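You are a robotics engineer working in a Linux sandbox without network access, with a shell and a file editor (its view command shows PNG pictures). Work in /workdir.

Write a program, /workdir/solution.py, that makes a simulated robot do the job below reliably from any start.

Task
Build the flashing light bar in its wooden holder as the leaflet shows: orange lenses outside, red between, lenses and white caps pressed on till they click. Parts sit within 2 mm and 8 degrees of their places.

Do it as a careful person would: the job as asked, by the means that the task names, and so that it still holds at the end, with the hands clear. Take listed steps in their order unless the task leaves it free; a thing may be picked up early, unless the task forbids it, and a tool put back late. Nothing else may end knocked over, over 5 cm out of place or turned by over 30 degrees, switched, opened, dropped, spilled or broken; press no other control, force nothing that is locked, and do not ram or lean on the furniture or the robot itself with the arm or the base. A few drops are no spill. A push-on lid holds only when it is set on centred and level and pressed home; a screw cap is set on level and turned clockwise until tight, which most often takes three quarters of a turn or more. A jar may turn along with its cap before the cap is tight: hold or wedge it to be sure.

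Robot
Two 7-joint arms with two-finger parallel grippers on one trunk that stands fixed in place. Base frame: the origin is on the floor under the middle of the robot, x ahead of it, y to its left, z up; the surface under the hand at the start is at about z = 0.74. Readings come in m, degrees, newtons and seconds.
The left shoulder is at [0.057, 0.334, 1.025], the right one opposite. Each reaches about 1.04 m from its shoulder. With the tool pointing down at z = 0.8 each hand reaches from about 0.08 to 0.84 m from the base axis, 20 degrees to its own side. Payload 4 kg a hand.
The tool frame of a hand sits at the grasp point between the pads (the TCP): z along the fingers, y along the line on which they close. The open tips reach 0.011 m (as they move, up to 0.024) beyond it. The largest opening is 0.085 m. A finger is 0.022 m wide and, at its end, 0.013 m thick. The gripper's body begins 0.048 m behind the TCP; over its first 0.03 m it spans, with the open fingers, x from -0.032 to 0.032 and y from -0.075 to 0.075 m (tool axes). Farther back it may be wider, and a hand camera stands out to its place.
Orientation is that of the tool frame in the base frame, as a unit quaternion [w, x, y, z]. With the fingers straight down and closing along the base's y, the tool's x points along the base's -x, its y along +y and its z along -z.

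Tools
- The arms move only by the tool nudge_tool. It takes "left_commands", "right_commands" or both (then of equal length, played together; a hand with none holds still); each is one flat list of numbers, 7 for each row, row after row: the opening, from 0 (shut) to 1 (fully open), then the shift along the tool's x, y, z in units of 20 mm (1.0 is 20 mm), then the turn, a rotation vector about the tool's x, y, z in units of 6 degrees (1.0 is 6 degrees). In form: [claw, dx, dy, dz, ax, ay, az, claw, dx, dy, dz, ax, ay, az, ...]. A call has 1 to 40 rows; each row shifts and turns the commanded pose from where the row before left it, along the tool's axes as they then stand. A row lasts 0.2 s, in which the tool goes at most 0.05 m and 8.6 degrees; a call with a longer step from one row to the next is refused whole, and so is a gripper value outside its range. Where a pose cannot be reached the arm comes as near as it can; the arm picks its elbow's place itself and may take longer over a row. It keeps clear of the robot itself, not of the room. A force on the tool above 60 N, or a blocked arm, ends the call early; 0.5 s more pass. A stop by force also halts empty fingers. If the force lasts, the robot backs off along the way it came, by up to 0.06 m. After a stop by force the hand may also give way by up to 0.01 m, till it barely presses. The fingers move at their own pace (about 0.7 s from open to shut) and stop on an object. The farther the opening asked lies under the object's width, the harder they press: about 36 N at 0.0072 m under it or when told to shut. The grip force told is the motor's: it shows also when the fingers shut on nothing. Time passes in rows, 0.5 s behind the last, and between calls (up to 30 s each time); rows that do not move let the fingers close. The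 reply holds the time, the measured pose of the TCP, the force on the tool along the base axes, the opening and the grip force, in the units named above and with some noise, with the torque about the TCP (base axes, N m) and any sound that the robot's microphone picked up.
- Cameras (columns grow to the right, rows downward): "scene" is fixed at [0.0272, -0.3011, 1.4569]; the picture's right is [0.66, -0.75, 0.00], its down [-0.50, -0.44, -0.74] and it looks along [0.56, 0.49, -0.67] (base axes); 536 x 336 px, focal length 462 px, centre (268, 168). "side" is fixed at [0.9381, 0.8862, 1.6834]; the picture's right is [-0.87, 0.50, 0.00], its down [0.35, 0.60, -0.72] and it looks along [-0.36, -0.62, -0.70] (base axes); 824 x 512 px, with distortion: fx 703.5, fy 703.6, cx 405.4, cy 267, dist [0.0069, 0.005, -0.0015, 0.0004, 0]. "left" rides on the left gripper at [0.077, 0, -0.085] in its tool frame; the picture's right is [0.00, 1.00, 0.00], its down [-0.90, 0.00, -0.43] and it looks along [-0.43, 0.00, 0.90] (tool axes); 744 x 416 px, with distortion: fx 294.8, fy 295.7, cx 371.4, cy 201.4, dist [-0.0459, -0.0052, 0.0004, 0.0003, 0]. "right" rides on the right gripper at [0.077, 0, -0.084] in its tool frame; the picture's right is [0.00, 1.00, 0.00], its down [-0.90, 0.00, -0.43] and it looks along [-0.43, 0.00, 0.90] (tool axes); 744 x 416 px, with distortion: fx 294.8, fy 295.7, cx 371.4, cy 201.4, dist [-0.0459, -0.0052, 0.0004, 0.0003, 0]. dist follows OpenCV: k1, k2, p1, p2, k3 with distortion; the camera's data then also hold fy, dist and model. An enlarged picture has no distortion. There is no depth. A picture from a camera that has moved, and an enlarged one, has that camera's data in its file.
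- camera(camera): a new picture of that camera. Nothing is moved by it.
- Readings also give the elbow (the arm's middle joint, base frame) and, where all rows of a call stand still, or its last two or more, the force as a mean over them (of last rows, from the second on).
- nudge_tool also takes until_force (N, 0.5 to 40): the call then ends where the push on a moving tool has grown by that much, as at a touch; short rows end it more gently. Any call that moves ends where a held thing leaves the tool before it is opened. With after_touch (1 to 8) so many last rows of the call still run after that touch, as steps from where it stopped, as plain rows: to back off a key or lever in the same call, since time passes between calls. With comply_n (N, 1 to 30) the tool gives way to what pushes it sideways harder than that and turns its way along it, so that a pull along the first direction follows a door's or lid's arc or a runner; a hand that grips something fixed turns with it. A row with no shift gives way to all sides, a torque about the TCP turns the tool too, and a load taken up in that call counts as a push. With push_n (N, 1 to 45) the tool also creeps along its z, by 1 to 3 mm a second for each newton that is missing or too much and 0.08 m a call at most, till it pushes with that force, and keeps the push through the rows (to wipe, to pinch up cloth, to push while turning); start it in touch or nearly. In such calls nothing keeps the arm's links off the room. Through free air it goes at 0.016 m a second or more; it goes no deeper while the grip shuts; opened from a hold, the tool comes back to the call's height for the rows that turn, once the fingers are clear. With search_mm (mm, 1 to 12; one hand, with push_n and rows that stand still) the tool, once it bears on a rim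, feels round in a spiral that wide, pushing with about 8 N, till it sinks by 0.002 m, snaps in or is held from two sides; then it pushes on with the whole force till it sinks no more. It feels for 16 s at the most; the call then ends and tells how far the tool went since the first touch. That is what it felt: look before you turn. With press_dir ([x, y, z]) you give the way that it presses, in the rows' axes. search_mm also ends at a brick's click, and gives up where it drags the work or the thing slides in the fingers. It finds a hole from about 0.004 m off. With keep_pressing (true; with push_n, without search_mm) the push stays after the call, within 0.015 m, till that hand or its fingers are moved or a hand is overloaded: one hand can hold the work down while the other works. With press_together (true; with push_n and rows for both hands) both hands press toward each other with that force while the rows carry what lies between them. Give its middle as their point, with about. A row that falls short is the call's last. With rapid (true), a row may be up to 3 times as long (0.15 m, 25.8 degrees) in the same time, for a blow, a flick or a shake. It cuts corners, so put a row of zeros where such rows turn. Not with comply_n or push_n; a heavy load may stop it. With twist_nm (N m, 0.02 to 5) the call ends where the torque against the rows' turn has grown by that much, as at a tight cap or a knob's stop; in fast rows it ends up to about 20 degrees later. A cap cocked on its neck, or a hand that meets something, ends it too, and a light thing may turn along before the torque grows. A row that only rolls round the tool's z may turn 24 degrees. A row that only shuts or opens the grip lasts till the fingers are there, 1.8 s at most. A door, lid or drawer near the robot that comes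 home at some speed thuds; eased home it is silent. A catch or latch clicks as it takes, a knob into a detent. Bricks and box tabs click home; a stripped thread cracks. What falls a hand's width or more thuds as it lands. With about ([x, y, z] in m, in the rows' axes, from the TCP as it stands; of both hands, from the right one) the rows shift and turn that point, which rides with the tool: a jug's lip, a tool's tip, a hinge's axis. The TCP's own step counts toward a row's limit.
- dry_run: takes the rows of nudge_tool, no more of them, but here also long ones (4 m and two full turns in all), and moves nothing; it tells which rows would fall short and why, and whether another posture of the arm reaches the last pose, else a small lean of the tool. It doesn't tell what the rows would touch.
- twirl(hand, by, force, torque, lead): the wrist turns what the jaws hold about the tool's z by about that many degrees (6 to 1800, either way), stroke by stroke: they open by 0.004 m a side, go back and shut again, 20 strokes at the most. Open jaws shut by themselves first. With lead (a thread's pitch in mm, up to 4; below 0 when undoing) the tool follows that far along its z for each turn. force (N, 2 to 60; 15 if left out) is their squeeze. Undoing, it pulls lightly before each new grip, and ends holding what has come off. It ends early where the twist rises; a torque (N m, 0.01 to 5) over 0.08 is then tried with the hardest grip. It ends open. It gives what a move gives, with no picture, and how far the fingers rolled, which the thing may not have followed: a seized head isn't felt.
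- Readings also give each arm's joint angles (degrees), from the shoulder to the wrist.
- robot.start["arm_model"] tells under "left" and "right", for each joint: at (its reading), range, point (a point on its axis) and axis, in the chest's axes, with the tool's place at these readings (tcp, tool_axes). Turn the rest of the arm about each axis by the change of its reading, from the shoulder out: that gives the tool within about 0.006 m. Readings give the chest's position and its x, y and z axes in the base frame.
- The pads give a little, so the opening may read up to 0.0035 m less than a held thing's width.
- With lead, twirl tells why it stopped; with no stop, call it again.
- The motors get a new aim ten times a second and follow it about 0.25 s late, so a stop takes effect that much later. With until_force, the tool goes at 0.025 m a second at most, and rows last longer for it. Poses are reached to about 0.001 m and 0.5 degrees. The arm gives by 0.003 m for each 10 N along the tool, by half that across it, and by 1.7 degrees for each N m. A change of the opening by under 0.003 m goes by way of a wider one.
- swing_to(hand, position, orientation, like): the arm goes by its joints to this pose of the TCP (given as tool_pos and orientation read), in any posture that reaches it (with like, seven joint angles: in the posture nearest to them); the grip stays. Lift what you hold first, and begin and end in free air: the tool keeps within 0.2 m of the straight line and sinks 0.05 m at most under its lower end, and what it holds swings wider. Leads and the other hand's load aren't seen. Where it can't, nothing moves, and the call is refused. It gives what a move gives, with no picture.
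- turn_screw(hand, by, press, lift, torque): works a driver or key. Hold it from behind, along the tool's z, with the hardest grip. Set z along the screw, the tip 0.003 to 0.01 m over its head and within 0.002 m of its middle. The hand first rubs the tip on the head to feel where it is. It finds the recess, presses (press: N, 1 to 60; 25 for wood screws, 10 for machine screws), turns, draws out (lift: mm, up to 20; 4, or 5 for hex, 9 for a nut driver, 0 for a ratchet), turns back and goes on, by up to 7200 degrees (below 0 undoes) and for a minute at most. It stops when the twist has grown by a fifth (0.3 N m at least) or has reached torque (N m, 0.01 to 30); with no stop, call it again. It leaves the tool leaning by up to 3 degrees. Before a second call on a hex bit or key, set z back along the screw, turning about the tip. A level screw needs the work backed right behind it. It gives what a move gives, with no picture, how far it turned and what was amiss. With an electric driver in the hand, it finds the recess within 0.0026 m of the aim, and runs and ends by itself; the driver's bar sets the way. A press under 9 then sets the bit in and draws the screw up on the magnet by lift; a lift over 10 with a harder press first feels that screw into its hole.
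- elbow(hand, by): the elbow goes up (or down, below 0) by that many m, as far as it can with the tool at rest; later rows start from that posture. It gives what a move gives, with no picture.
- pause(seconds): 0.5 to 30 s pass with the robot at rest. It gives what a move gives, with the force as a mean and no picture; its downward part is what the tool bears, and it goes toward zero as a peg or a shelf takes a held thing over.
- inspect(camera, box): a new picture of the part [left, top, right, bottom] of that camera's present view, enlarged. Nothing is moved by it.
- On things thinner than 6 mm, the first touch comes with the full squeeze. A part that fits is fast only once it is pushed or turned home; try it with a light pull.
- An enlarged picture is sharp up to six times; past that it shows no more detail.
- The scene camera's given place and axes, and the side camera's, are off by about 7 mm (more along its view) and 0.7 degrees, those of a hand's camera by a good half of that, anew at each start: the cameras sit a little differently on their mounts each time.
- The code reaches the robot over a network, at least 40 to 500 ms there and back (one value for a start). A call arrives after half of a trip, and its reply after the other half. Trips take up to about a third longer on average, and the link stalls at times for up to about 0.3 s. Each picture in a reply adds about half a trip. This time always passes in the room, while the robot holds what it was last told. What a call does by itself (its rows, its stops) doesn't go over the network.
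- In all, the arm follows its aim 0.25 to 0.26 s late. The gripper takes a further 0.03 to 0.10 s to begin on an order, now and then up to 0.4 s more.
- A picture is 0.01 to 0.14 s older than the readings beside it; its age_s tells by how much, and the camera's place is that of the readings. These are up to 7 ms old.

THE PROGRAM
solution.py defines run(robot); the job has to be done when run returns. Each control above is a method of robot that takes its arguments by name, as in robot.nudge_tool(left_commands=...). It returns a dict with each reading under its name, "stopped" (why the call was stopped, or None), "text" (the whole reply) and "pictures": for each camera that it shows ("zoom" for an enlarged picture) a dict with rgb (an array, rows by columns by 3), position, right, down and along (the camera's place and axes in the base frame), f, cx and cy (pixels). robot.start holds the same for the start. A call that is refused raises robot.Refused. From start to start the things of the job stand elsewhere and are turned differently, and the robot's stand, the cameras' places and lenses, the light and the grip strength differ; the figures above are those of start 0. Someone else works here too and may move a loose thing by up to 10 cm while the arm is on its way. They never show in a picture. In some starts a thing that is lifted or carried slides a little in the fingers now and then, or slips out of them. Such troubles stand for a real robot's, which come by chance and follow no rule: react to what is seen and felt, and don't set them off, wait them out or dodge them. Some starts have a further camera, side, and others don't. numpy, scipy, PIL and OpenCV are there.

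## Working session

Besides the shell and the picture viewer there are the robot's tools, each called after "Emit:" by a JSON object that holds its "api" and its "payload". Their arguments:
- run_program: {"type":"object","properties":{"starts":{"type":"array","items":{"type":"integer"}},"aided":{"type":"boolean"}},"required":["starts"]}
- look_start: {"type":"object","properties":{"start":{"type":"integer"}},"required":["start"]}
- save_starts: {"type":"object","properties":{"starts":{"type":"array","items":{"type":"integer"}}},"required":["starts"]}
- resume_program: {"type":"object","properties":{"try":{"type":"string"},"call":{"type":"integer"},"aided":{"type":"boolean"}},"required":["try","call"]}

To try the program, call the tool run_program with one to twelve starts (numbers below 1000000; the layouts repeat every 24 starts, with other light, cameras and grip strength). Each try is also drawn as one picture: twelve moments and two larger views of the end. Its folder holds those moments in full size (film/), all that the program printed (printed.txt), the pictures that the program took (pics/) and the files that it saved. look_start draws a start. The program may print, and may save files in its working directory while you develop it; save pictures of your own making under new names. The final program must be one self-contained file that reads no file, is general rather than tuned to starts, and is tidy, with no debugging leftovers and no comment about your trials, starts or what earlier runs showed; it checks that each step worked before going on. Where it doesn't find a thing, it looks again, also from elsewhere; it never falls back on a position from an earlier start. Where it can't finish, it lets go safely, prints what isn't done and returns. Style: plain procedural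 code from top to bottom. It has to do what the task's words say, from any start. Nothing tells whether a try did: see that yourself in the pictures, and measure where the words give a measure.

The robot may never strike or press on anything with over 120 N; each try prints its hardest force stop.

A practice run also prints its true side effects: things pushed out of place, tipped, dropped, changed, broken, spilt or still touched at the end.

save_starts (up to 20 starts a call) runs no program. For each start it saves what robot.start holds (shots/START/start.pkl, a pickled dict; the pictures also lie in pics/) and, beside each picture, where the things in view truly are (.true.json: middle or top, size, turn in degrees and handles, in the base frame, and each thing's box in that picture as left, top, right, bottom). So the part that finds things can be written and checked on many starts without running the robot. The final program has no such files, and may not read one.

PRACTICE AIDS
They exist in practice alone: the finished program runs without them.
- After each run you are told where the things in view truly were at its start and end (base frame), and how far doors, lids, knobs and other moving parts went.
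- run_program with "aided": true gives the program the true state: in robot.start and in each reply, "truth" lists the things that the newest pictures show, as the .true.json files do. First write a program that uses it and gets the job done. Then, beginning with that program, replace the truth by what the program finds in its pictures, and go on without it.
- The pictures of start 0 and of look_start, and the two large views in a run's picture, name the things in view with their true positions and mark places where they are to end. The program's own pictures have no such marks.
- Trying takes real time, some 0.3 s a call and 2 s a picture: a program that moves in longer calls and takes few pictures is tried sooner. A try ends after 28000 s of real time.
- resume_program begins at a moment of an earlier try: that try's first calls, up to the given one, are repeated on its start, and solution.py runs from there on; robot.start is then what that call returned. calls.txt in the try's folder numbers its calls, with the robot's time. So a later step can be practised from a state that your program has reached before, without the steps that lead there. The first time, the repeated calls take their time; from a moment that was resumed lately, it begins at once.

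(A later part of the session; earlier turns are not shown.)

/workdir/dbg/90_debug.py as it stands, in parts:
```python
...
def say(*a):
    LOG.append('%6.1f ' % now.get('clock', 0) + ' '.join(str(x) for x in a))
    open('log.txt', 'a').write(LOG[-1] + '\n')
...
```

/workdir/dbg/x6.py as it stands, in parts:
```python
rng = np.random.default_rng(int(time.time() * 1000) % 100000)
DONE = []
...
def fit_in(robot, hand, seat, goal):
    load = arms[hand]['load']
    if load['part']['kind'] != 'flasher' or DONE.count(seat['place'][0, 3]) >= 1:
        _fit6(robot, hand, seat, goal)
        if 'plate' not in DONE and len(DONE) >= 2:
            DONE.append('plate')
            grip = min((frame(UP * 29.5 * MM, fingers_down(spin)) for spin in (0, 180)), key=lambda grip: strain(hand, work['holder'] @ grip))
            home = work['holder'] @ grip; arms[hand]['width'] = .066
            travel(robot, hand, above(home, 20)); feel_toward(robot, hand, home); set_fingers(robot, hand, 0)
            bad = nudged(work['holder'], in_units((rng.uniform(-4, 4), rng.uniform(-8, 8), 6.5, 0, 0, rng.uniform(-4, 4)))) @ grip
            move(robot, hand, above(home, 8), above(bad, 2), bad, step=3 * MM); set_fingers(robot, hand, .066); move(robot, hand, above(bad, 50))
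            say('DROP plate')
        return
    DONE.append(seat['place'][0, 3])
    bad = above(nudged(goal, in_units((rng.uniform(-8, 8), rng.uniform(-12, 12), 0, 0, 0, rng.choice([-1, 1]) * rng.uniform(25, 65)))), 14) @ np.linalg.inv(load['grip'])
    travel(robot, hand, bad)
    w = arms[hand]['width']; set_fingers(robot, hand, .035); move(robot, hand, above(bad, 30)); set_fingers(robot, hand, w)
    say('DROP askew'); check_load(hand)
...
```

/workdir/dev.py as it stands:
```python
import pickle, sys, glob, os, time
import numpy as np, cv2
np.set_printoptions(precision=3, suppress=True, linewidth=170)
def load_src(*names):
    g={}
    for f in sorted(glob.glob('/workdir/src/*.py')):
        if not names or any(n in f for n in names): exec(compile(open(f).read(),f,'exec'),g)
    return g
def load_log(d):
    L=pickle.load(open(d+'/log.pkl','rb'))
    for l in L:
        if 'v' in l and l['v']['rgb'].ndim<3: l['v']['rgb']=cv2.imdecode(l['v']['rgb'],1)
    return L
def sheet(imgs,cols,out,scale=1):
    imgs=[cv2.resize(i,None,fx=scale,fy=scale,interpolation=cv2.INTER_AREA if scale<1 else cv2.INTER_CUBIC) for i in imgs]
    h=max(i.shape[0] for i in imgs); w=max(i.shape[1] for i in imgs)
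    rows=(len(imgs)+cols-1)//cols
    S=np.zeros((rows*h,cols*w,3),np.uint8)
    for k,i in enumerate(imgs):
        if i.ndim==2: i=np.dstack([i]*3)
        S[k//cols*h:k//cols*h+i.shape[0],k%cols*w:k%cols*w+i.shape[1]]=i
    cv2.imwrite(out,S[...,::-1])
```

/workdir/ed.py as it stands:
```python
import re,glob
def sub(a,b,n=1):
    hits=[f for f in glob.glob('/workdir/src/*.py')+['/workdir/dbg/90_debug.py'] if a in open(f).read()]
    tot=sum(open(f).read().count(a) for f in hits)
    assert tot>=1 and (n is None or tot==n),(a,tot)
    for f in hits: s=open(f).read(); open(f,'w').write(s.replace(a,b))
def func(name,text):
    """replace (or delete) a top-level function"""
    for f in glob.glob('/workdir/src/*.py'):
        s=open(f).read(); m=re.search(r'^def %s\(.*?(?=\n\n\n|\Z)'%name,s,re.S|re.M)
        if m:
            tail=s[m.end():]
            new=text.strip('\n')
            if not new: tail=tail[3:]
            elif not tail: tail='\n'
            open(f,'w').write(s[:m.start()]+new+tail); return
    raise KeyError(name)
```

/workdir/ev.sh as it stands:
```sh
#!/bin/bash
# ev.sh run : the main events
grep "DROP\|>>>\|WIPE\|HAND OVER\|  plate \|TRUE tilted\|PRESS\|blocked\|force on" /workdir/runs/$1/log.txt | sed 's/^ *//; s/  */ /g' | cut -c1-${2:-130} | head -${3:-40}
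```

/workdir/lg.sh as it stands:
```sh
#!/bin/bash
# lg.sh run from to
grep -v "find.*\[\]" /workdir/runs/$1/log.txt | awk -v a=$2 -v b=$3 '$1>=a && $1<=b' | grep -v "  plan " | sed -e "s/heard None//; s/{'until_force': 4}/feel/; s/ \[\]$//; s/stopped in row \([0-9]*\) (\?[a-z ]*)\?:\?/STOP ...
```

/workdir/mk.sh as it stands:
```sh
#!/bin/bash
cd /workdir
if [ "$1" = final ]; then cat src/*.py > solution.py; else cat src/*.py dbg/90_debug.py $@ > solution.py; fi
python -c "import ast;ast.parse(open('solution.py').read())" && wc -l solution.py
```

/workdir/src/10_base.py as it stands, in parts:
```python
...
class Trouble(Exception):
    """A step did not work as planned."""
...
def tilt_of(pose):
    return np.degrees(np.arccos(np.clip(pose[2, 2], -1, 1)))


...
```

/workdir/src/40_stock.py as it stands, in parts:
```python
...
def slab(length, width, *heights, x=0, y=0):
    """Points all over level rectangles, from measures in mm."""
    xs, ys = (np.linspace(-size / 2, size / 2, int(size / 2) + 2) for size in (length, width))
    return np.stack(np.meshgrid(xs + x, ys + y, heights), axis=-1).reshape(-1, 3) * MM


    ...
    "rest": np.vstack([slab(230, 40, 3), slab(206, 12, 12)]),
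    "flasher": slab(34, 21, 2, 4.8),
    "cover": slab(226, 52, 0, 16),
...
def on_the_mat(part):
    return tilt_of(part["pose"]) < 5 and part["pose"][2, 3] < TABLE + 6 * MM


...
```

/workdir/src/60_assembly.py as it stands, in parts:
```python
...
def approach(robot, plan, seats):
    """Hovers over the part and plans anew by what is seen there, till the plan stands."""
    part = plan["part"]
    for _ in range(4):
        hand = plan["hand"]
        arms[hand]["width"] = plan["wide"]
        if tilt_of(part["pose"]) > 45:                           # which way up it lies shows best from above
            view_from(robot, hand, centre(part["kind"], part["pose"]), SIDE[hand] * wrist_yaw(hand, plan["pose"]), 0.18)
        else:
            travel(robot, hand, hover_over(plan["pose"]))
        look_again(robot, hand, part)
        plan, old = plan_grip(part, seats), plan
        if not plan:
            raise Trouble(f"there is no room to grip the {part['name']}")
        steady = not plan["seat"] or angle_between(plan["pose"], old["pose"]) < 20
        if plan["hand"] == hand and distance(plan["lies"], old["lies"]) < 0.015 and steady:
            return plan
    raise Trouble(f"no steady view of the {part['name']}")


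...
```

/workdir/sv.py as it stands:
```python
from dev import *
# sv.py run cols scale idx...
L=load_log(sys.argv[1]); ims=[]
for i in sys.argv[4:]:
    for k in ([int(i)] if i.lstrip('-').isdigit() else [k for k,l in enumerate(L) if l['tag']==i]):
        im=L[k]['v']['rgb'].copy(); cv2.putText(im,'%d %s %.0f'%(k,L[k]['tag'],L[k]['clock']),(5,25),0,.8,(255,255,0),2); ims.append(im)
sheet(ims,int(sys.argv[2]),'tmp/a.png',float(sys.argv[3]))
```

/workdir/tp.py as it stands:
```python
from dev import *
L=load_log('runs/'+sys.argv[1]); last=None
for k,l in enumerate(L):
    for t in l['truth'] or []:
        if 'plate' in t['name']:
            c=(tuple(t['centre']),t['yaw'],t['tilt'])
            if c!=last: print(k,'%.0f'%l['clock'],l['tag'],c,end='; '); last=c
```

Emit:
{"api": "run_program", "payload": {"starts": [97,98,99], "aided": true}}

```text
start 97: the program ran to its end; ended at 1207 s after 346 calls; force stops 0; side effects: none; picture: runs/030_start97/film.png
truly, at the start (base frame, m): flasher unit middle [0.539, 0.255, 0.743], turned 26.0 degrees; flasher unit middle [0.851, 0.136, 0.743], turned -32.0 degrees; flasher unit middle [0.523, 0.209, 0.743], turned 5.0 degrees; flasher unit middle [0.52, -0.007, 0.743], turned 136.0 degrees; black front cover middle [0.826, -0.095, 0.748], turned -82.0 degrees; white post cap middle [0.738, 0.08, 0.747], turned -61.0 degrees; white post cap middle [0.757, 0.12, 0.747], turned -129.0 degrees; orange lens middle [0.558, -0.186, 0.75], turned -96.0 degrees; red lens middle [0.573, -0.122, 0.75], turned 62.0 degrees; red lens middle [0.705, -0.209, 0.75], turned -86.0 degrees; orange lens middle [0.551, -0.266, 0.75], turned -79.0 degrees; red signal lamp middle [0.54, 0.31, 0.752], turned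 -89.0 degrees; teal round cell middle [0.6, 0.295, 0.751], turned -90.0 degrees; green signal lamp middle [0.54, 0.36, 0.752], turned -85.0 degrees; teal round cell middle [0.65, 0.295, 0.751], turned -90.0 degrees; blue relay middle [0.547, 0.412, 0.758], turned -95.0 degrees
truly, at the end (base frame, m): flasher unit middle [0.674, 0.027, 0.757], turned -90.0 degrees; flasher unit middle [0.851, 0.136, 0.743], turned -32.0 degrees; flasher unit middle [0.675, -0.117, 0.757], turned -90.0 degrees; flasher unit middle [0.676, -0.075, 0.759], turned -26.0 degrees; black front cover middle [0.826, -0.095, 0.748], turned -82.0 degrees; white post cap middle [0.738, 0.08, 0.747], turned -61.0 degrees; white post cap middle [0.757, 0.12, 0.747], turned -129.0 degrees; orange lens middle [0.558, -0.186, 0.75], turned -96.0 degrees; red lens middle [0.573, -0.122, 0.75], turned 62.0 degrees; red lens middle [0.705, -0.209, 0.75], turned -86.0 degrees; orange lens middle [0.551, -0.266, 0.75], turned -79.0 degrees; grey back plate middle [0.675, -0.045, 0.763], turned -90.0 degrees; blue relay middle [0.547, 0.412, 0.758], turned -95.0 degrees; green signal lamp middle [0.54, 0.36, 0.752], turned -85.0 degrees; yellow fuse carrier middle [0.547, 0.46, 0.752], turned -86.0 degrees; brown probe block middle [0.547, 0.505, 0.752], turned -92.0 degrees
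1202 Not done: flasher, flasher
1206 verdict [('flasher', -24), ('flasher', 24)]

start 98: the program ran to its end; ended at 1018 s after 309 calls; force stops 0; side effects: none; picture: runs/030_start98/film.png
truly, at the start (base frame, m): flasher unit middle [0.518, 0.27, 0.755], turned 34.0 degrees; flasher unit middle [0.681, 0.263, 0.743], turned -14.0 degrees; flasher unit middle [0.765, 0.257, 0.743], turned 37.0 degrees; flasher unit middle [0.589, 0.365, 0.743], turned -176.0 degrees; black front cover middle [0.749, 0.082, 0.748], turned 82.0 degrees; white post cap middle [0.588, 0.325, 0.747], turned -56.0 degrees; white post cap middle [0.63, 0.268, 0.747], turned -79.0 degrees; orange lens middle [0.515, -0.041, 0.75], turned -75.0 degrees; red lens middle [0.505, 0.038, 0.75], turned 67.0 degrees; red lens middle [0.696, -0.079, 0.75], turned 133.0 degrees; orange lens middle [0.484, -0.111, 0.75], turned -64.0 degrees; grey back plate middle [0.625, 0.105, 0.763], turned -90.0 degrees; red signal lamp middle [0.49, 0.46, 0.752], turned -89.0 degrees; teal round cell middle [0.551, 0.445, 0.751], turned -90.0 degrees; green signal lamp middle [0.49, 0.51, 0.752], turned -85.0 degrees; yellow t-shirt middle [0.579, -0.325, 0.778]
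truly, at the end (base frame, m): flasher unit middle [0.626, 0.176, 0.757], turned -90.0 degrees; flasher unit middle [0.626, 0.129, 0.757], turned -90.0 degrees; flasher unit middle [0.625, 0.039, 0.759], turned -83.0 degrees; flasher unit middle [0.625, 0.081, 0.757], turned -90.0 degrees; black front cover middle [0.749, 0.082, 0.748], turned 82.0 degrees; white post cap middle [0.588, 0.325, 0.747], turned -56.0 degrees; white post cap middle [0.68, 0.315, 0.747], turned -59.0 degrees; orange lens middle [0.515, -0.041, 0.75], turned -75.0 degrees; red lens middle [0.505, 0.038, 0.75], turned 67.0 degrees; red lens middle [0.696, -0.079, 0.75], turned 133.0 degrees; orange lens middle [0.484, -0.111, 0.75], turned -64.0 degrees; grey back plate middle [0.625, 0.105, 0.763], turned -90.0 degrees; yellow t-shirt middle [0.579, -0.325, 0.778]; leaflet middle [0.914, 0.142, 0.873], turned -93.0 degrees; spacer sleeve middle [0.68, 0.408, 0.756], turned -90.0 degrees; teal round cell middle [0.6, 0.445, 0.751], turned -90.0 degrees
1013 Not done: flasher
1017 verdict [('flasher', 72)]

start 99: the program ran to its end; ended at 712 s after 150 calls; force stops 0; side effects: none; picture: runs/030_start99/film.png
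truly, at the start (base frame, m): flasher unit middle [0.66, 0.309, 0.743], turned 148.0 degrees; flasher unit middle [0.548, 0.121, 0.743], turned -180.0 degrees; flasher unit middle [0.487, 0.352, 0.743], turned -161.0 degrees; flasher unit middle [0.739, 0.169, 0.743], turned 11.0 degrees; black front cover middle [0.712, 0.013, 0.748], turned -93.0 degrees; white post cap middle [0.596, 0.277, 0.747], turned -102.0 degrees; white post cap middle [0.687, 0.182, 0.747], turned -79.0 degrees; orange lens middle [0.519, -0.065, 0.75], turned -106.0 degrees; red lens middle [0.512, 0.005, 0.75], turned -78.0 degrees; red lens middle [0.696, -0.162, 0.75], turned -66.0 degrees; orange lens middle [0.596, -0.149, 0.75], turned -89.0 degrees; red signal lamp middle [0.49, 0.41, 0.752], turned -89.0 degrees; teal round cell middle [0.55, 0.395, 0.751], turned -90.0 degrees; teal round cell middle [0.6, 0.395, 0.751], turned -90.0 degrees; green signal lamp middle [0.49, 0.46, 0.752], turned -85.0 degrees; spacer sleeve middle [0.68, 0.358, 0.756], turned -90.0 degrees
truly, at the end (base frame, m): flasher unit middle [0.66, 0.309, 0.743], turned 148.0 degrees; flasher unit middle [0.548, 0.121, 0.743], turned -180.0 degrees; flasher unit middle [0.645, 0.131, 0.759], turned -124.0 degrees; flasher unit middle [0.739, 0.169, 0.743], turned 11.0 degrees; black front cover middle [0.712, 0.013, 0.748], turned -93.0 degrees; white post cap middle [0.596, 0.277, 0.747], turned -102.0 degrees; white post cap middle [0.687, 0.182, 0.747], turned -79.0 degrees; orange lens middle [0.519, -0.065, 0.75], turned -106.0 degrees; red lens middle [0.512, 0.005, 0.75], turned -78.0 degrees; red lens middle [0.696, -0.162, 0.75], turned -66.0 degrees; orange lens middle [0.596, -0.149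, 0.75], turned -89.0 degrees; grey back plate middle [0.625, 0.055, 0.763], turned -90.0 degrees; yellow t-shirt middle [0.579, -0.375, 0.778]; spacer sleeve middle [0.68, 0.358, 0.756], turned -90.0 degrees; leaflet middle [0.922, 0.054, 0.873], turned -101.0 degrees; teal round cell middle [0.6, 0.395, 0.751], turned -90.0 degrees
708 Not done: flasher, flasher, flasher, flasher
712 verdict [('flasher', -72), ('flasher', -24), ('flasher', 24), ('flasher', 72)]
```

```bash
cd /workdir; for s in 97 98 99; do echo == $s; ./ev.sh 030_start$s 200 200 | sed 's/>>> Trouble: //; s/the fingers did not close.*/NOCLOSE/; s/the fingers met.*/MET/; s/the flasher slipped.*//; s/WIPE flasher/WIPE/; s/plate True/P+/; s/ \(left\|right\) yaw.*//' | cut -d' ' -f2- | tr '\n' ';' | cut -c1-1100; echo; done
```

```text
== 97
DROP askew;;P+;WIPE [5.3 68.1 17.9];NOCLOSE;P+;NOCLOSE;P+;NOCLOSE;P+;NOCLOSE;P+;NOCLOSE;P+;no steady view of the flasher;P+;DROP askew;;P+;WIPE [2.5 -70.1 14.1];NOCLOSE;P+;NOCLOSE;P+;NOCLOSE;P+;DROP plate;DROP askew;;P+;there is no room to grip the flasher;P+;>>> Not done: flasher, flasher;>>> verdict [('flasher', -24), ('flasher', 24)];

== 98
DROP askew;;P+;NOCLOSE;P+;NOCLOSE;P+;DROP askew;;P+;NOCLOSE;P+;NOCLOSE;P+;WIPE [-0.6 27.4 13.6];DROP plate;DROP askew;;P+;DROP askew;;P+;NOCLOSE;P+;NOCLOSE;P+;NOCLOSE;P+;NOCLOSE;P+;NOCLOSE;P+;>>> Not done: flasher;>>> verdict [('flasher', 72)];

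== 99
DROP askew;;P+;NOCLOSE;P+;the flasher is not where it was seen;P+;the flasher is not where it was seen;P+;the flasher is not where it was seen;P+;the flasher is not where it was seen;P+;the flasher is not where it was seen;P+;the flasher is not where it was seen;P+;the flasher is not where it was seen;P+;the flasher is not where it was seen;P+;the flasher is not where it was seen;P+;the flasher is not where it was seen;P+;the flasher is not where it was seen;P+;the flasher is not where it was seen;P+;the flasher is not where it was seen;P+;the flasher is not where it was seen;P+;the flasher is not where it was seen;P+;>>> Not done: flasher, flasher, flasher, flasher;>>> verdict [('flasher', -72), ('flasher', -24), ('flasher', 24), ('flasher', 72)];
```

```bash
cd /workdir; grep -B7 -A0 "did not close" runs/030_start97/log.txt | grep "TAKE\|play.*{} \|find" | sed 's/heard.*//; s/play//; s/  */ /g' | cut -c1-100 | head -14; grep -B3 "TAKE" runs/030_start97/log.txt | grep "plan" | sed 's/  */ /g' | cut -c1-110 | head -9 ; ./lg.sh 030_start99 150 260 130 | grep -v "SEEN\|feel\|part-goal" | head -22; python sv.py runs/030_start99 3 .55 17 19 20 21 23 24
```

```text
 220.6 find flasher ['[2.6 68.4 14.8] y-44 t10 q0.85'] t 1.5
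 220.6 TAKE flasher left
 237.8 find flasher ['[1.9 69.1 14.9] y-44 t9 q0.84'] t 1.4
 269.5 find flasher ['[1.7 68.1 15.5] y-44 t10 q0.86'] t 1.3
 269.5 TAKE flasher left
 288.4 find flasher ['[3.5 68.8 15.3] y-45 t10 q0.86'] t 1.1
 319.3 find flasher ['[3.7 69.0 15.5] y-45 t10 q0.85'] t 1.7
 319.3 TAKE flasher left
 338.1 find flasher ['[1.9 71.0 15.5] y-44 t10 q0.85'] t 1.6
 367.0 TAKE flasher left
 382.7 left {} miss [-0.4 -0.5 1.6] F [-1.1, -0.8, 2.4] w 35.6/1N 
 385.5 find flasher ['[0.4 71.1 14.3] y-44 t9 q0.84'] t 1.5
 417.7 find flasher ['[0.9 70.3 15.2] y-44 t10 q0.86'] t 1.0
 417.7 TAKE flasher left
 126.8 plan flasher [-136.1 299.9 0.0] t 0.7 left cost 4.1 yaw 206 lean 0 w 21.0/30.0 z 24.8 seat -0.072000000
 220.6 plan flasher [2.6 68.4 14.8] t 5.3 left cost 26.8 yaw 92 lean 0 w 38.8/47.8 z 37.1 seat None
 269.5 plan flasher [1.7 68.1 15.5] t 6.9 left cost 26.2 yaw 271 lean 0 w 38.8/47.8 z 37.1 seat None
 319.3 plan flasher [3.7 69.0 15.5] t 6.5 left cost 29.5 yaw 90 lean 22 w 38.8/47.8 z 39.8 seat None
 367.0 plan flasher [2.0 70.6 14.6] t 6.7 left cost 34.4 yaw 91 lean 0 w 38.8/47.8 z 37.1 seat None
 417.7 plan flasher [0.9 70.3 15.2] t 5.9 left cost 34.1 yaw 272 lean 0 w 38.8/47.8 z 37.1 seat None
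 611.1 plan flasher [0.8 70.6 14.7] t 6.5 right cost 37.2 yaw -105 lean 29 w 39.0/48.0 z 40.1 seat None
 656.6 plan flasher [4.2 178.1 0.0] t 0.9 left cost 4.5 yaw 132 lean 0 w 21.0/30.0 z 24.8 seat -0.072000000000
 697.9 plan flasher [-152.1 254.0 0.0] t 1.9 left cost 15.0 yaw 184 lean 0 w 21.0/30.0 z 24.8 seat None
164.2 look #17 look_again
164.2 find flasher ['[19.6 70.4 13.4] y-141 t10 q0.86'] t 1.8
164.2 TAKE flasher left
187.6 look #18 look_again
187.6 find flasher ['[20.9 75.7 12.9] y-124 t8 q0.83'] t 1.3
187.6 >>> Trouble: the fingers did not close on the flasher as they should
187.6 PLATE CHECK
193.3 look #19 view_holder
193.3 plate True
202.2 look #20 look_again
202.2 >>> Trouble: the flasher is not where it was seen
202.2 PLATE CHECK
209.1 look #21 view_holder
209.1 plate True
212.2 look #22 survey
212.2 find flasher ['[34.8 252.7 0.4] y148 t2 q0.86', '[115.2 114.1 -2.7] y12 t1 q0.85', '[-77.1 65.8 0.5] y180 t12 q0.85', '[20.7
233.8 look #23 look_again
233.8 >>> Trouble: the flasher is not where it was seen
233.8 PLATE CHECK
239.8 look #24 view_holder
239.8 plate True
242.9 look #25 survey
```

View /workdir/tmp/a.png

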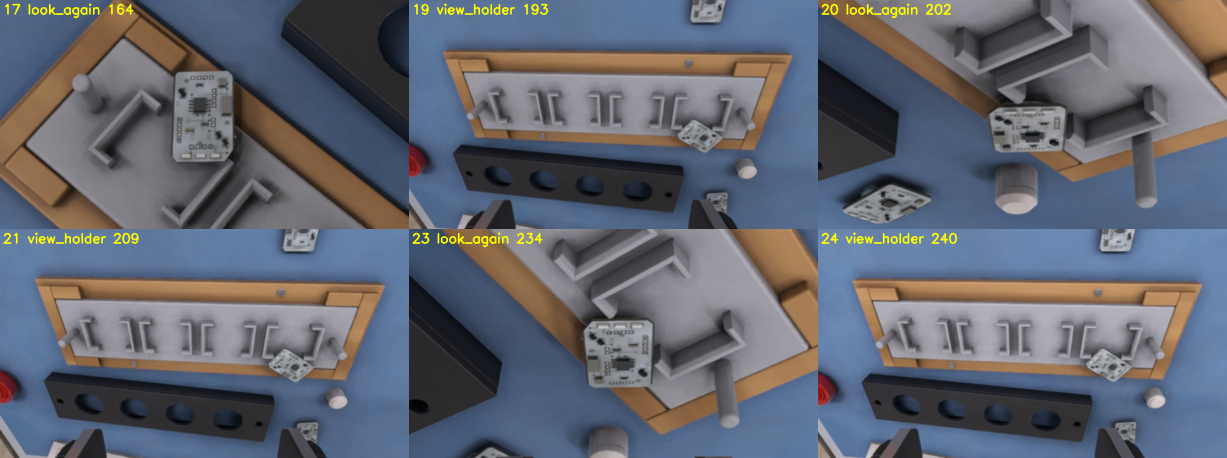

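```bash
cd /workdir; python - <<'E'
from ed import *
sub('''    "flasher": slab(34, 21, 2, 4.8),''','''    "flasher": np.vstack([slab(34, 16, 2, 4.8), slab(29, 21, 2, 4.8)]),''')
sub('''        if tilt_of(part["pose"]) > 45:                           # which way up it lies shows best from above''',
'''        if not plan["seat"] and not on_the_mat(part):            # how a fallen part lies shows best from above''')
E
python tp.py 030_start97 | cut -c1-900; echo; grep "DROP plate" runs/030*/log.txt;  python tp.py 030_start98 | sed 's/look_again//g; s/view_holder//g' | cut -c1-1200; OMP_NUM_THREADS=1 python t11.py 100
```

```text
0 13 learn_holder ((0.675, -0.045, 0.763), -90.0, 0); 19 238 look_again ((0.675, -0.046, 0.763), -90.0, 0); 42 657 look_again ((0.675, -0.045, 0.763), -90.0, 0); 53 881 look_again ((0.676, -0.045, 0.763), -90.0, 0); 59 993 look_again ((0.674, -0.046, 0.763), -90.0, 0); 61 1045 look_again ((0.673, -0.044, 0.768), -89.0, 0); 64 1134 view_holder ((0.675, -0.045, 0.763), -90.0, 0); 

runs/030_start97/log.txt:1036.7 DROP plate
runs/030_start98/log.txt: 574.0 DROP plate
0 19 learn_holder ((0.625, 0.105, 0.763), -90.0, 0); 25 325 check_grip ((0.624, 0.105, 0.763), -90.0, 0); 26 344  ((0.626, 0.105, 0.763), -90.0, 0); 30 419  ((0.624, 0.105, 0.763), -90.0, 0); 33 467  ((0.625, 0.105, 0.763), -90.0, 0); 35 492  ((0.625, 0.104, 0.763), -90.0, 0); 37 536  ((0.626, 0.104, 0.763), -90.0, 0); 40 601  ((0.626, 0.105, 0.763), -90.0, 0); 45 694  ((0.624, 0.104, 0.763), -90.0, 0); 49 780  ((0.626, 0.104, 0.763), -90.0, 0); 52 834  ((0.624, 0.105, 0.763), -90.0, 0); 58 950  ((0.625, 0.105, 0.763), -90.0, 0); 
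0 of 100 no plan; time 4.819879508018493 16.008829593658447
```

```bash
cd /workdir; python - <<'E'
s=open('dbg/x6.py').read()
s=s.replace("rng.uniform(-8, 8), 6.5, 0, 0, rng.uniform(-4, 4)","rng.choice([-1, 1]) * rng.uniform(3, 9), 6.5, 0, 0, rng.uniform(-4, 4)").replace("say('DROP plate')","say('DROP plate'); raise Trouble('plate')").replace("len(DONE) >= 2","len(DONE) >= 1")
open('dbg/x6.py','w').write(s)
E
cat > e2.sh <<'E'
#!/bin/bash
for d in runs/$1_start*; do echo "== $d"; ./ev.sh ${d#runs/} 200 200 | sed 's/>>> Trouble: //; s/the fingers did not close.*/NOCLOSE/; s/the fingers met.*/MET/; s/the \(.*\) slipped.*/slip \1/; s/WIPE flasher/WIPE/; s/plate True/P+/; s/ \(left\|right\) yaw.*//; s/TRUE tilted.*\] .* /T/' | awk '{$1=int($1); print}' | tr '\n' ';' | cut -c1-${2:-900}; echo; done
E
chmod +x e2.sh; ./mk.sh dbg/x6.py
```

```text
1631 solution.py
```

Emit:
{"api": "run_program", "payload": {"starts": [97,98,99], "aided": true}}

```text
start 97: the program ran to its end; ended at 941 s after 304 calls; force stops 0; side effects: none; picture: runs/031_start97/film.png
truly, at the start (base frame, m): flasher unit middle [0.539, 0.255, 0.743], turned 26.0 degrees; flasher unit middle [0.851, 0.136, 0.743], turned -32.0 degrees; flasher unit middle [0.523, 0.209, 0.743], turned 5.0 degrees; flasher unit middle [0.52, -0.007, 0.743], turned 136.0 degrees; black front cover middle [0.826, -0.095, 0.748], turned -82.0 degrees; white post cap middle [0.738, 0.08, 0.747], turned -61.0 degrees; white post cap middle [0.757, 0.12, 0.747], turned -129.0 degrees; orange lens middle [0.558, -0.186, 0.75], turned -96.0 degrees; red lens middle [0.573, -0.122, 0.75], turned 62.0 degrees; red lens middle [0.705, -0.209, 0.75], turned -86.0 degrees; orange lens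 middle [0.551, -0.266, 0.75], turned -79.0 degrees; red signal lamp middle [0.54, 0.31, 0.752], turned -89.0 degrees; teal round cell middle [0.6, 0.295, 0.751], turned -90.0 degrees; green signal lamp middle [0.54, 0.36, 0.752], turned -85.0 degrees; teal round cell middle [0.65, 0.295, 0.751], turned -90.0 degrees; blue relay middle [0.547, 0.412, 0.758], turned -95.0 degrees
truly, at the end (base frame, m): flasher unit middle [0.675, -0.118, 0.757], turned -90.0 degrees; flasher unit middle [0.676, -0.022, 0.757], turned -90.0 degrees; flasher unit middle [0.675, 0.026, 0.757], turned -90.0 degrees; flasher unit middle [0.675, -0.07, 0.757], turned -90.0 degrees; black front cover middle [0.826, -0.095, 0.748], turned -82.0 degrees; white post cap middle [0.738, 0.08, 0.747], turned -61.0 degrees; white post cap middle [0.757, 0.12, 0.747], turned -129.0 degrees; orange lens middle [0.558, -0.186, 0.75], turned -96.0 degrees; red lens middle [0.573, -0.122, 0.75], turned 62.0 degrees; red lens middle [0.705, -0.209, 0.75], turned -86.0 degrees; orange lens middle [0.551, -0.266, 0.75], turned -79.0 degrees; grey back plate middle [0.675, -0.046, 0.763], turned -90.0 degrees; blue relay middle [0.547, 0.412, 0.758], turned -95.0 degrees; green signal lamp middle [0.54, 0.36, 0.752], turned -85.0 degrees; yellow fuse carrier middle [0.547, 0.46, 0.752], turned -86.0 degrees; brown probe block middle [0.547, 0.505, 0.752], turned -92.0 degrees
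936 The light bar is built.
940 verdict GOOD

start 98: the program ran to its end; ended at 751 s after 257 calls; force stops 0; side effects: none; picture: runs/031_start98/film.png
truly, at the start (base frame, m): flasher unit middle [0.518, 0.27, 0.755], turned 34.0 degrees; flasher unit middle [0.681, 0.263, 0.743], turned -14.0 degrees; flasher unit middle [0.765, 0.257, 0.743], turned 37.0 degrees; flasher unit middle [0.589, 0.365, 0.743], turned -176.0 degrees; black front cover middle [0.749, 0.082, 0.748], turned 82.0 degrees; white post cap middle [0.588, 0.325, 0.747], turned -56.0 degrees; white post cap middle [0.63, 0.268, 0.747], turned -79.0 degrees; orange lens middle [0.515, -0.041, 0.75], turned -75.0 degrees; red lens middle [0.505, 0.038, 0.75], turned 67.0 degrees; red lens middle [0.696, -0.079, 0.75], turned 133.0 degrees; orange lens middle [0.484, -0.111, 0.75], turned -64.0 degrees; grey back plate middle [0.625, 0.105, 0.763], turned -90.0 degrees; red signal lamp middle [0.49, 0.46, 0.752], turned -89.0 degrees; teal round cell middle [0.551, 0.445, 0.751], turned -90.0 degrees; green signal lamp middle [0.49, 0.51, 0.752], turned -85.0 degrees; yellow t-shirt middle [0.579, -0.325, 0.778]
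truly, at the end (base frame, m): flasher unit middle [0.625, 0.129, 0.757], turned -90.0 degrees; flasher unit middle [0.626, 0.177, 0.757], turned -90.0 degrees; flasher unit middle [0.625, 0.033, 0.757], turned -90.0 degrees; flasher unit middle [0.625, 0.081, 0.757], turned -90.0 degrees; black front cover middle [0.749, 0.082, 0.748], turned 82.0 degrees; white post cap middle [0.588, 0.325, 0.747], turned -56.0 degrees; white post cap middle [0.621, 0.332, 0.747], turned -81.0 degrees; orange lens middle [0.515, -0.041, 0.75], turned -75.0 degrees; red lens middle [0.505, 0.038, 0.75], turned 67.0 degrees; red lens middle [0.696, -0.079, 0.75], turned 133.0 degrees; orange lens middle [0.484, -0.111, 0.75], turned -64.0 degrees; grey back plate middle [0.625, 0.105, 0.763], turned -90.0 degrees; yellow t-shirt middle [0.579, -0.325, 0.778]; spacer sleeve middle [0.68, 0.408, 0.756], turned -90.0 degrees; leaflet middle [0.914, 0.142, 0.873], turned -93.0 degrees; teal round cell middle [0.6, 0.445, 0.751], turned -90.0 degrees
746 The light bar is built.
750 verdict GOOD

start 99: the program ran to its end; ended at 956 s after 308 calls; force stops 0; side effects: none; picture: runs/031_start99/film.png
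truly, at the start (base frame, m): flasher unit middle [0.66, 0.309, 0.743], turned 148.0 degrees; flasher unit middle [0.548, 0.121, 0.743], turned -180.0 degrees; flasher unit middle [0.487, 0.352, 0.743], turned -161.0 degrees; flasher unit middle [0.739, 0.169, 0.743], turned 11.0 degrees; black front cover middle [0.712, 0.013, 0.748], turned -93.0 degrees; white post cap middle [0.596, 0.277, 0.747], turned -102.0 degrees; white post cap middle [0.687, 0.182, 0.747], turned -79.0 degrees; orange lens middle [0.519, -0.065, 0.75], turned -106.0 degrees; red lens middle [0.512, 0.005, 0.75], turned -78.0 degrees; red lens middle [0.696, -0.162, 0.75], turned -66.0 degrees; orange lens middle [0.596, -0.149, 0.75], turned -89.0 degrees; red signal lamp middle [0.49, 0.41, 0.752], turned -89.0 degrees; teal round cell middle [0.55, 0.395, 0.751], turned -90.0 degrees; teal round cell middle [0.6, 0.395, 0.751], turned -90.0 degrees; green signal lamp middle [0.49, 0.46, 0.752], turned -85.0 degrees; spacer sleeve middle [0.68, 0.358, 0.756], turned -90.0 degrees
truly, at the end (base frame, m): flasher unit middle [0.624, -0.017, 0.757], turned -90.0 degrees; flasher unit middle [0.625, 0.031, 0.757], turned -90.0 degrees; flasher unit middle [0.625, 0.127, 0.757], turned -90.0 degrees; flasher unit middle [0.625, 0.079, 0.757], turned -90.0 degrees; black front cover middle [0.712, 0.013, 0.748], turned -93.0 degrees; white post cap middle [0.596, 0.277, 0.747], turned -102.0 degrees; white post cap middle [0.687, 0.182, 0.747], turned -79.0 degrees; orange lens middle [0.519, -0.065, 0.75], turned -106.0 degrees; red lens middle [0.512, 0.005, 0.75], turned -78.0 degrees; red lens middle [0.696, -0.162, 0.75], turned -66.0 degrees; orange lens middle [0.596, -0.149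, 0.75], turned -89.0 degrees; grey back plate middle [0.625, 0.055, 0.763], turned -90.0 degrees; yellow t-shirt middle [0.579, -0.375, 0.778]; spacer sleeve middle [0.68, 0.358, 0.756], turned -90.0 degrees; leaflet middle [0.922, 0.054, 0.873], turned -101.0 degrees; teal round cell middle [0.6, 0.395, 0.751], turned -90.0 degrees
952 The light bar is built.
956 verdict GOOD
```

```bash
cd /workdir; ./e2.sh 031
```

```text
== runs/031_start97
154 DROP askew;154 slip flasher;165 P+;177 WIPE [3.2 75.5 14.5];335 DROP plate;335 plate;376 P+;475 DROP askew;475 slip flasher;479 P+;542 slip flasher;546 P+;657 DROP askew;657 slip flasher;662 P+;819 DROP askew;819 slip flasher;826 P+;935 >>> The light bar is built.;939 >>> verdict GOOD;

== runs/031_start98
184 DROP askew;184 slip flasher;190 P+;313 DROP plate;313 plate;351 P+;398 DROP askew;398 slip flasher;404 P+;512 DROP askew;512 slip flasher;518 P+;624 DROP askew;624 slip flasher;632 P+;746 >>> The light bar is built.;750 >>> verdict GOOD;

== runs/031_start99
134 DROP askew;134 slip flasher;140 P+;251 DROP plate;251 plate;300 P+;351 DROP askew;351 slip flasher;354 P+;468 DROP askew;468 slip flasher;476 P+;533 NOCLOSE;540 P+;583 NOCLOSE;595 P+;646 slip flasher;657 P+;660 WIPE [-2.1 -18.3 14.4];785 DROP askew;785 slip flasher;795 P+;951 >>> The light bar is built.;955 >>> verdict GOOD;
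```

```bash
cd /workdir; ./mk.sh; rm -rf tmp/src_031; cp -r src tmp/src_031
```

```text
1607 solution.py
```

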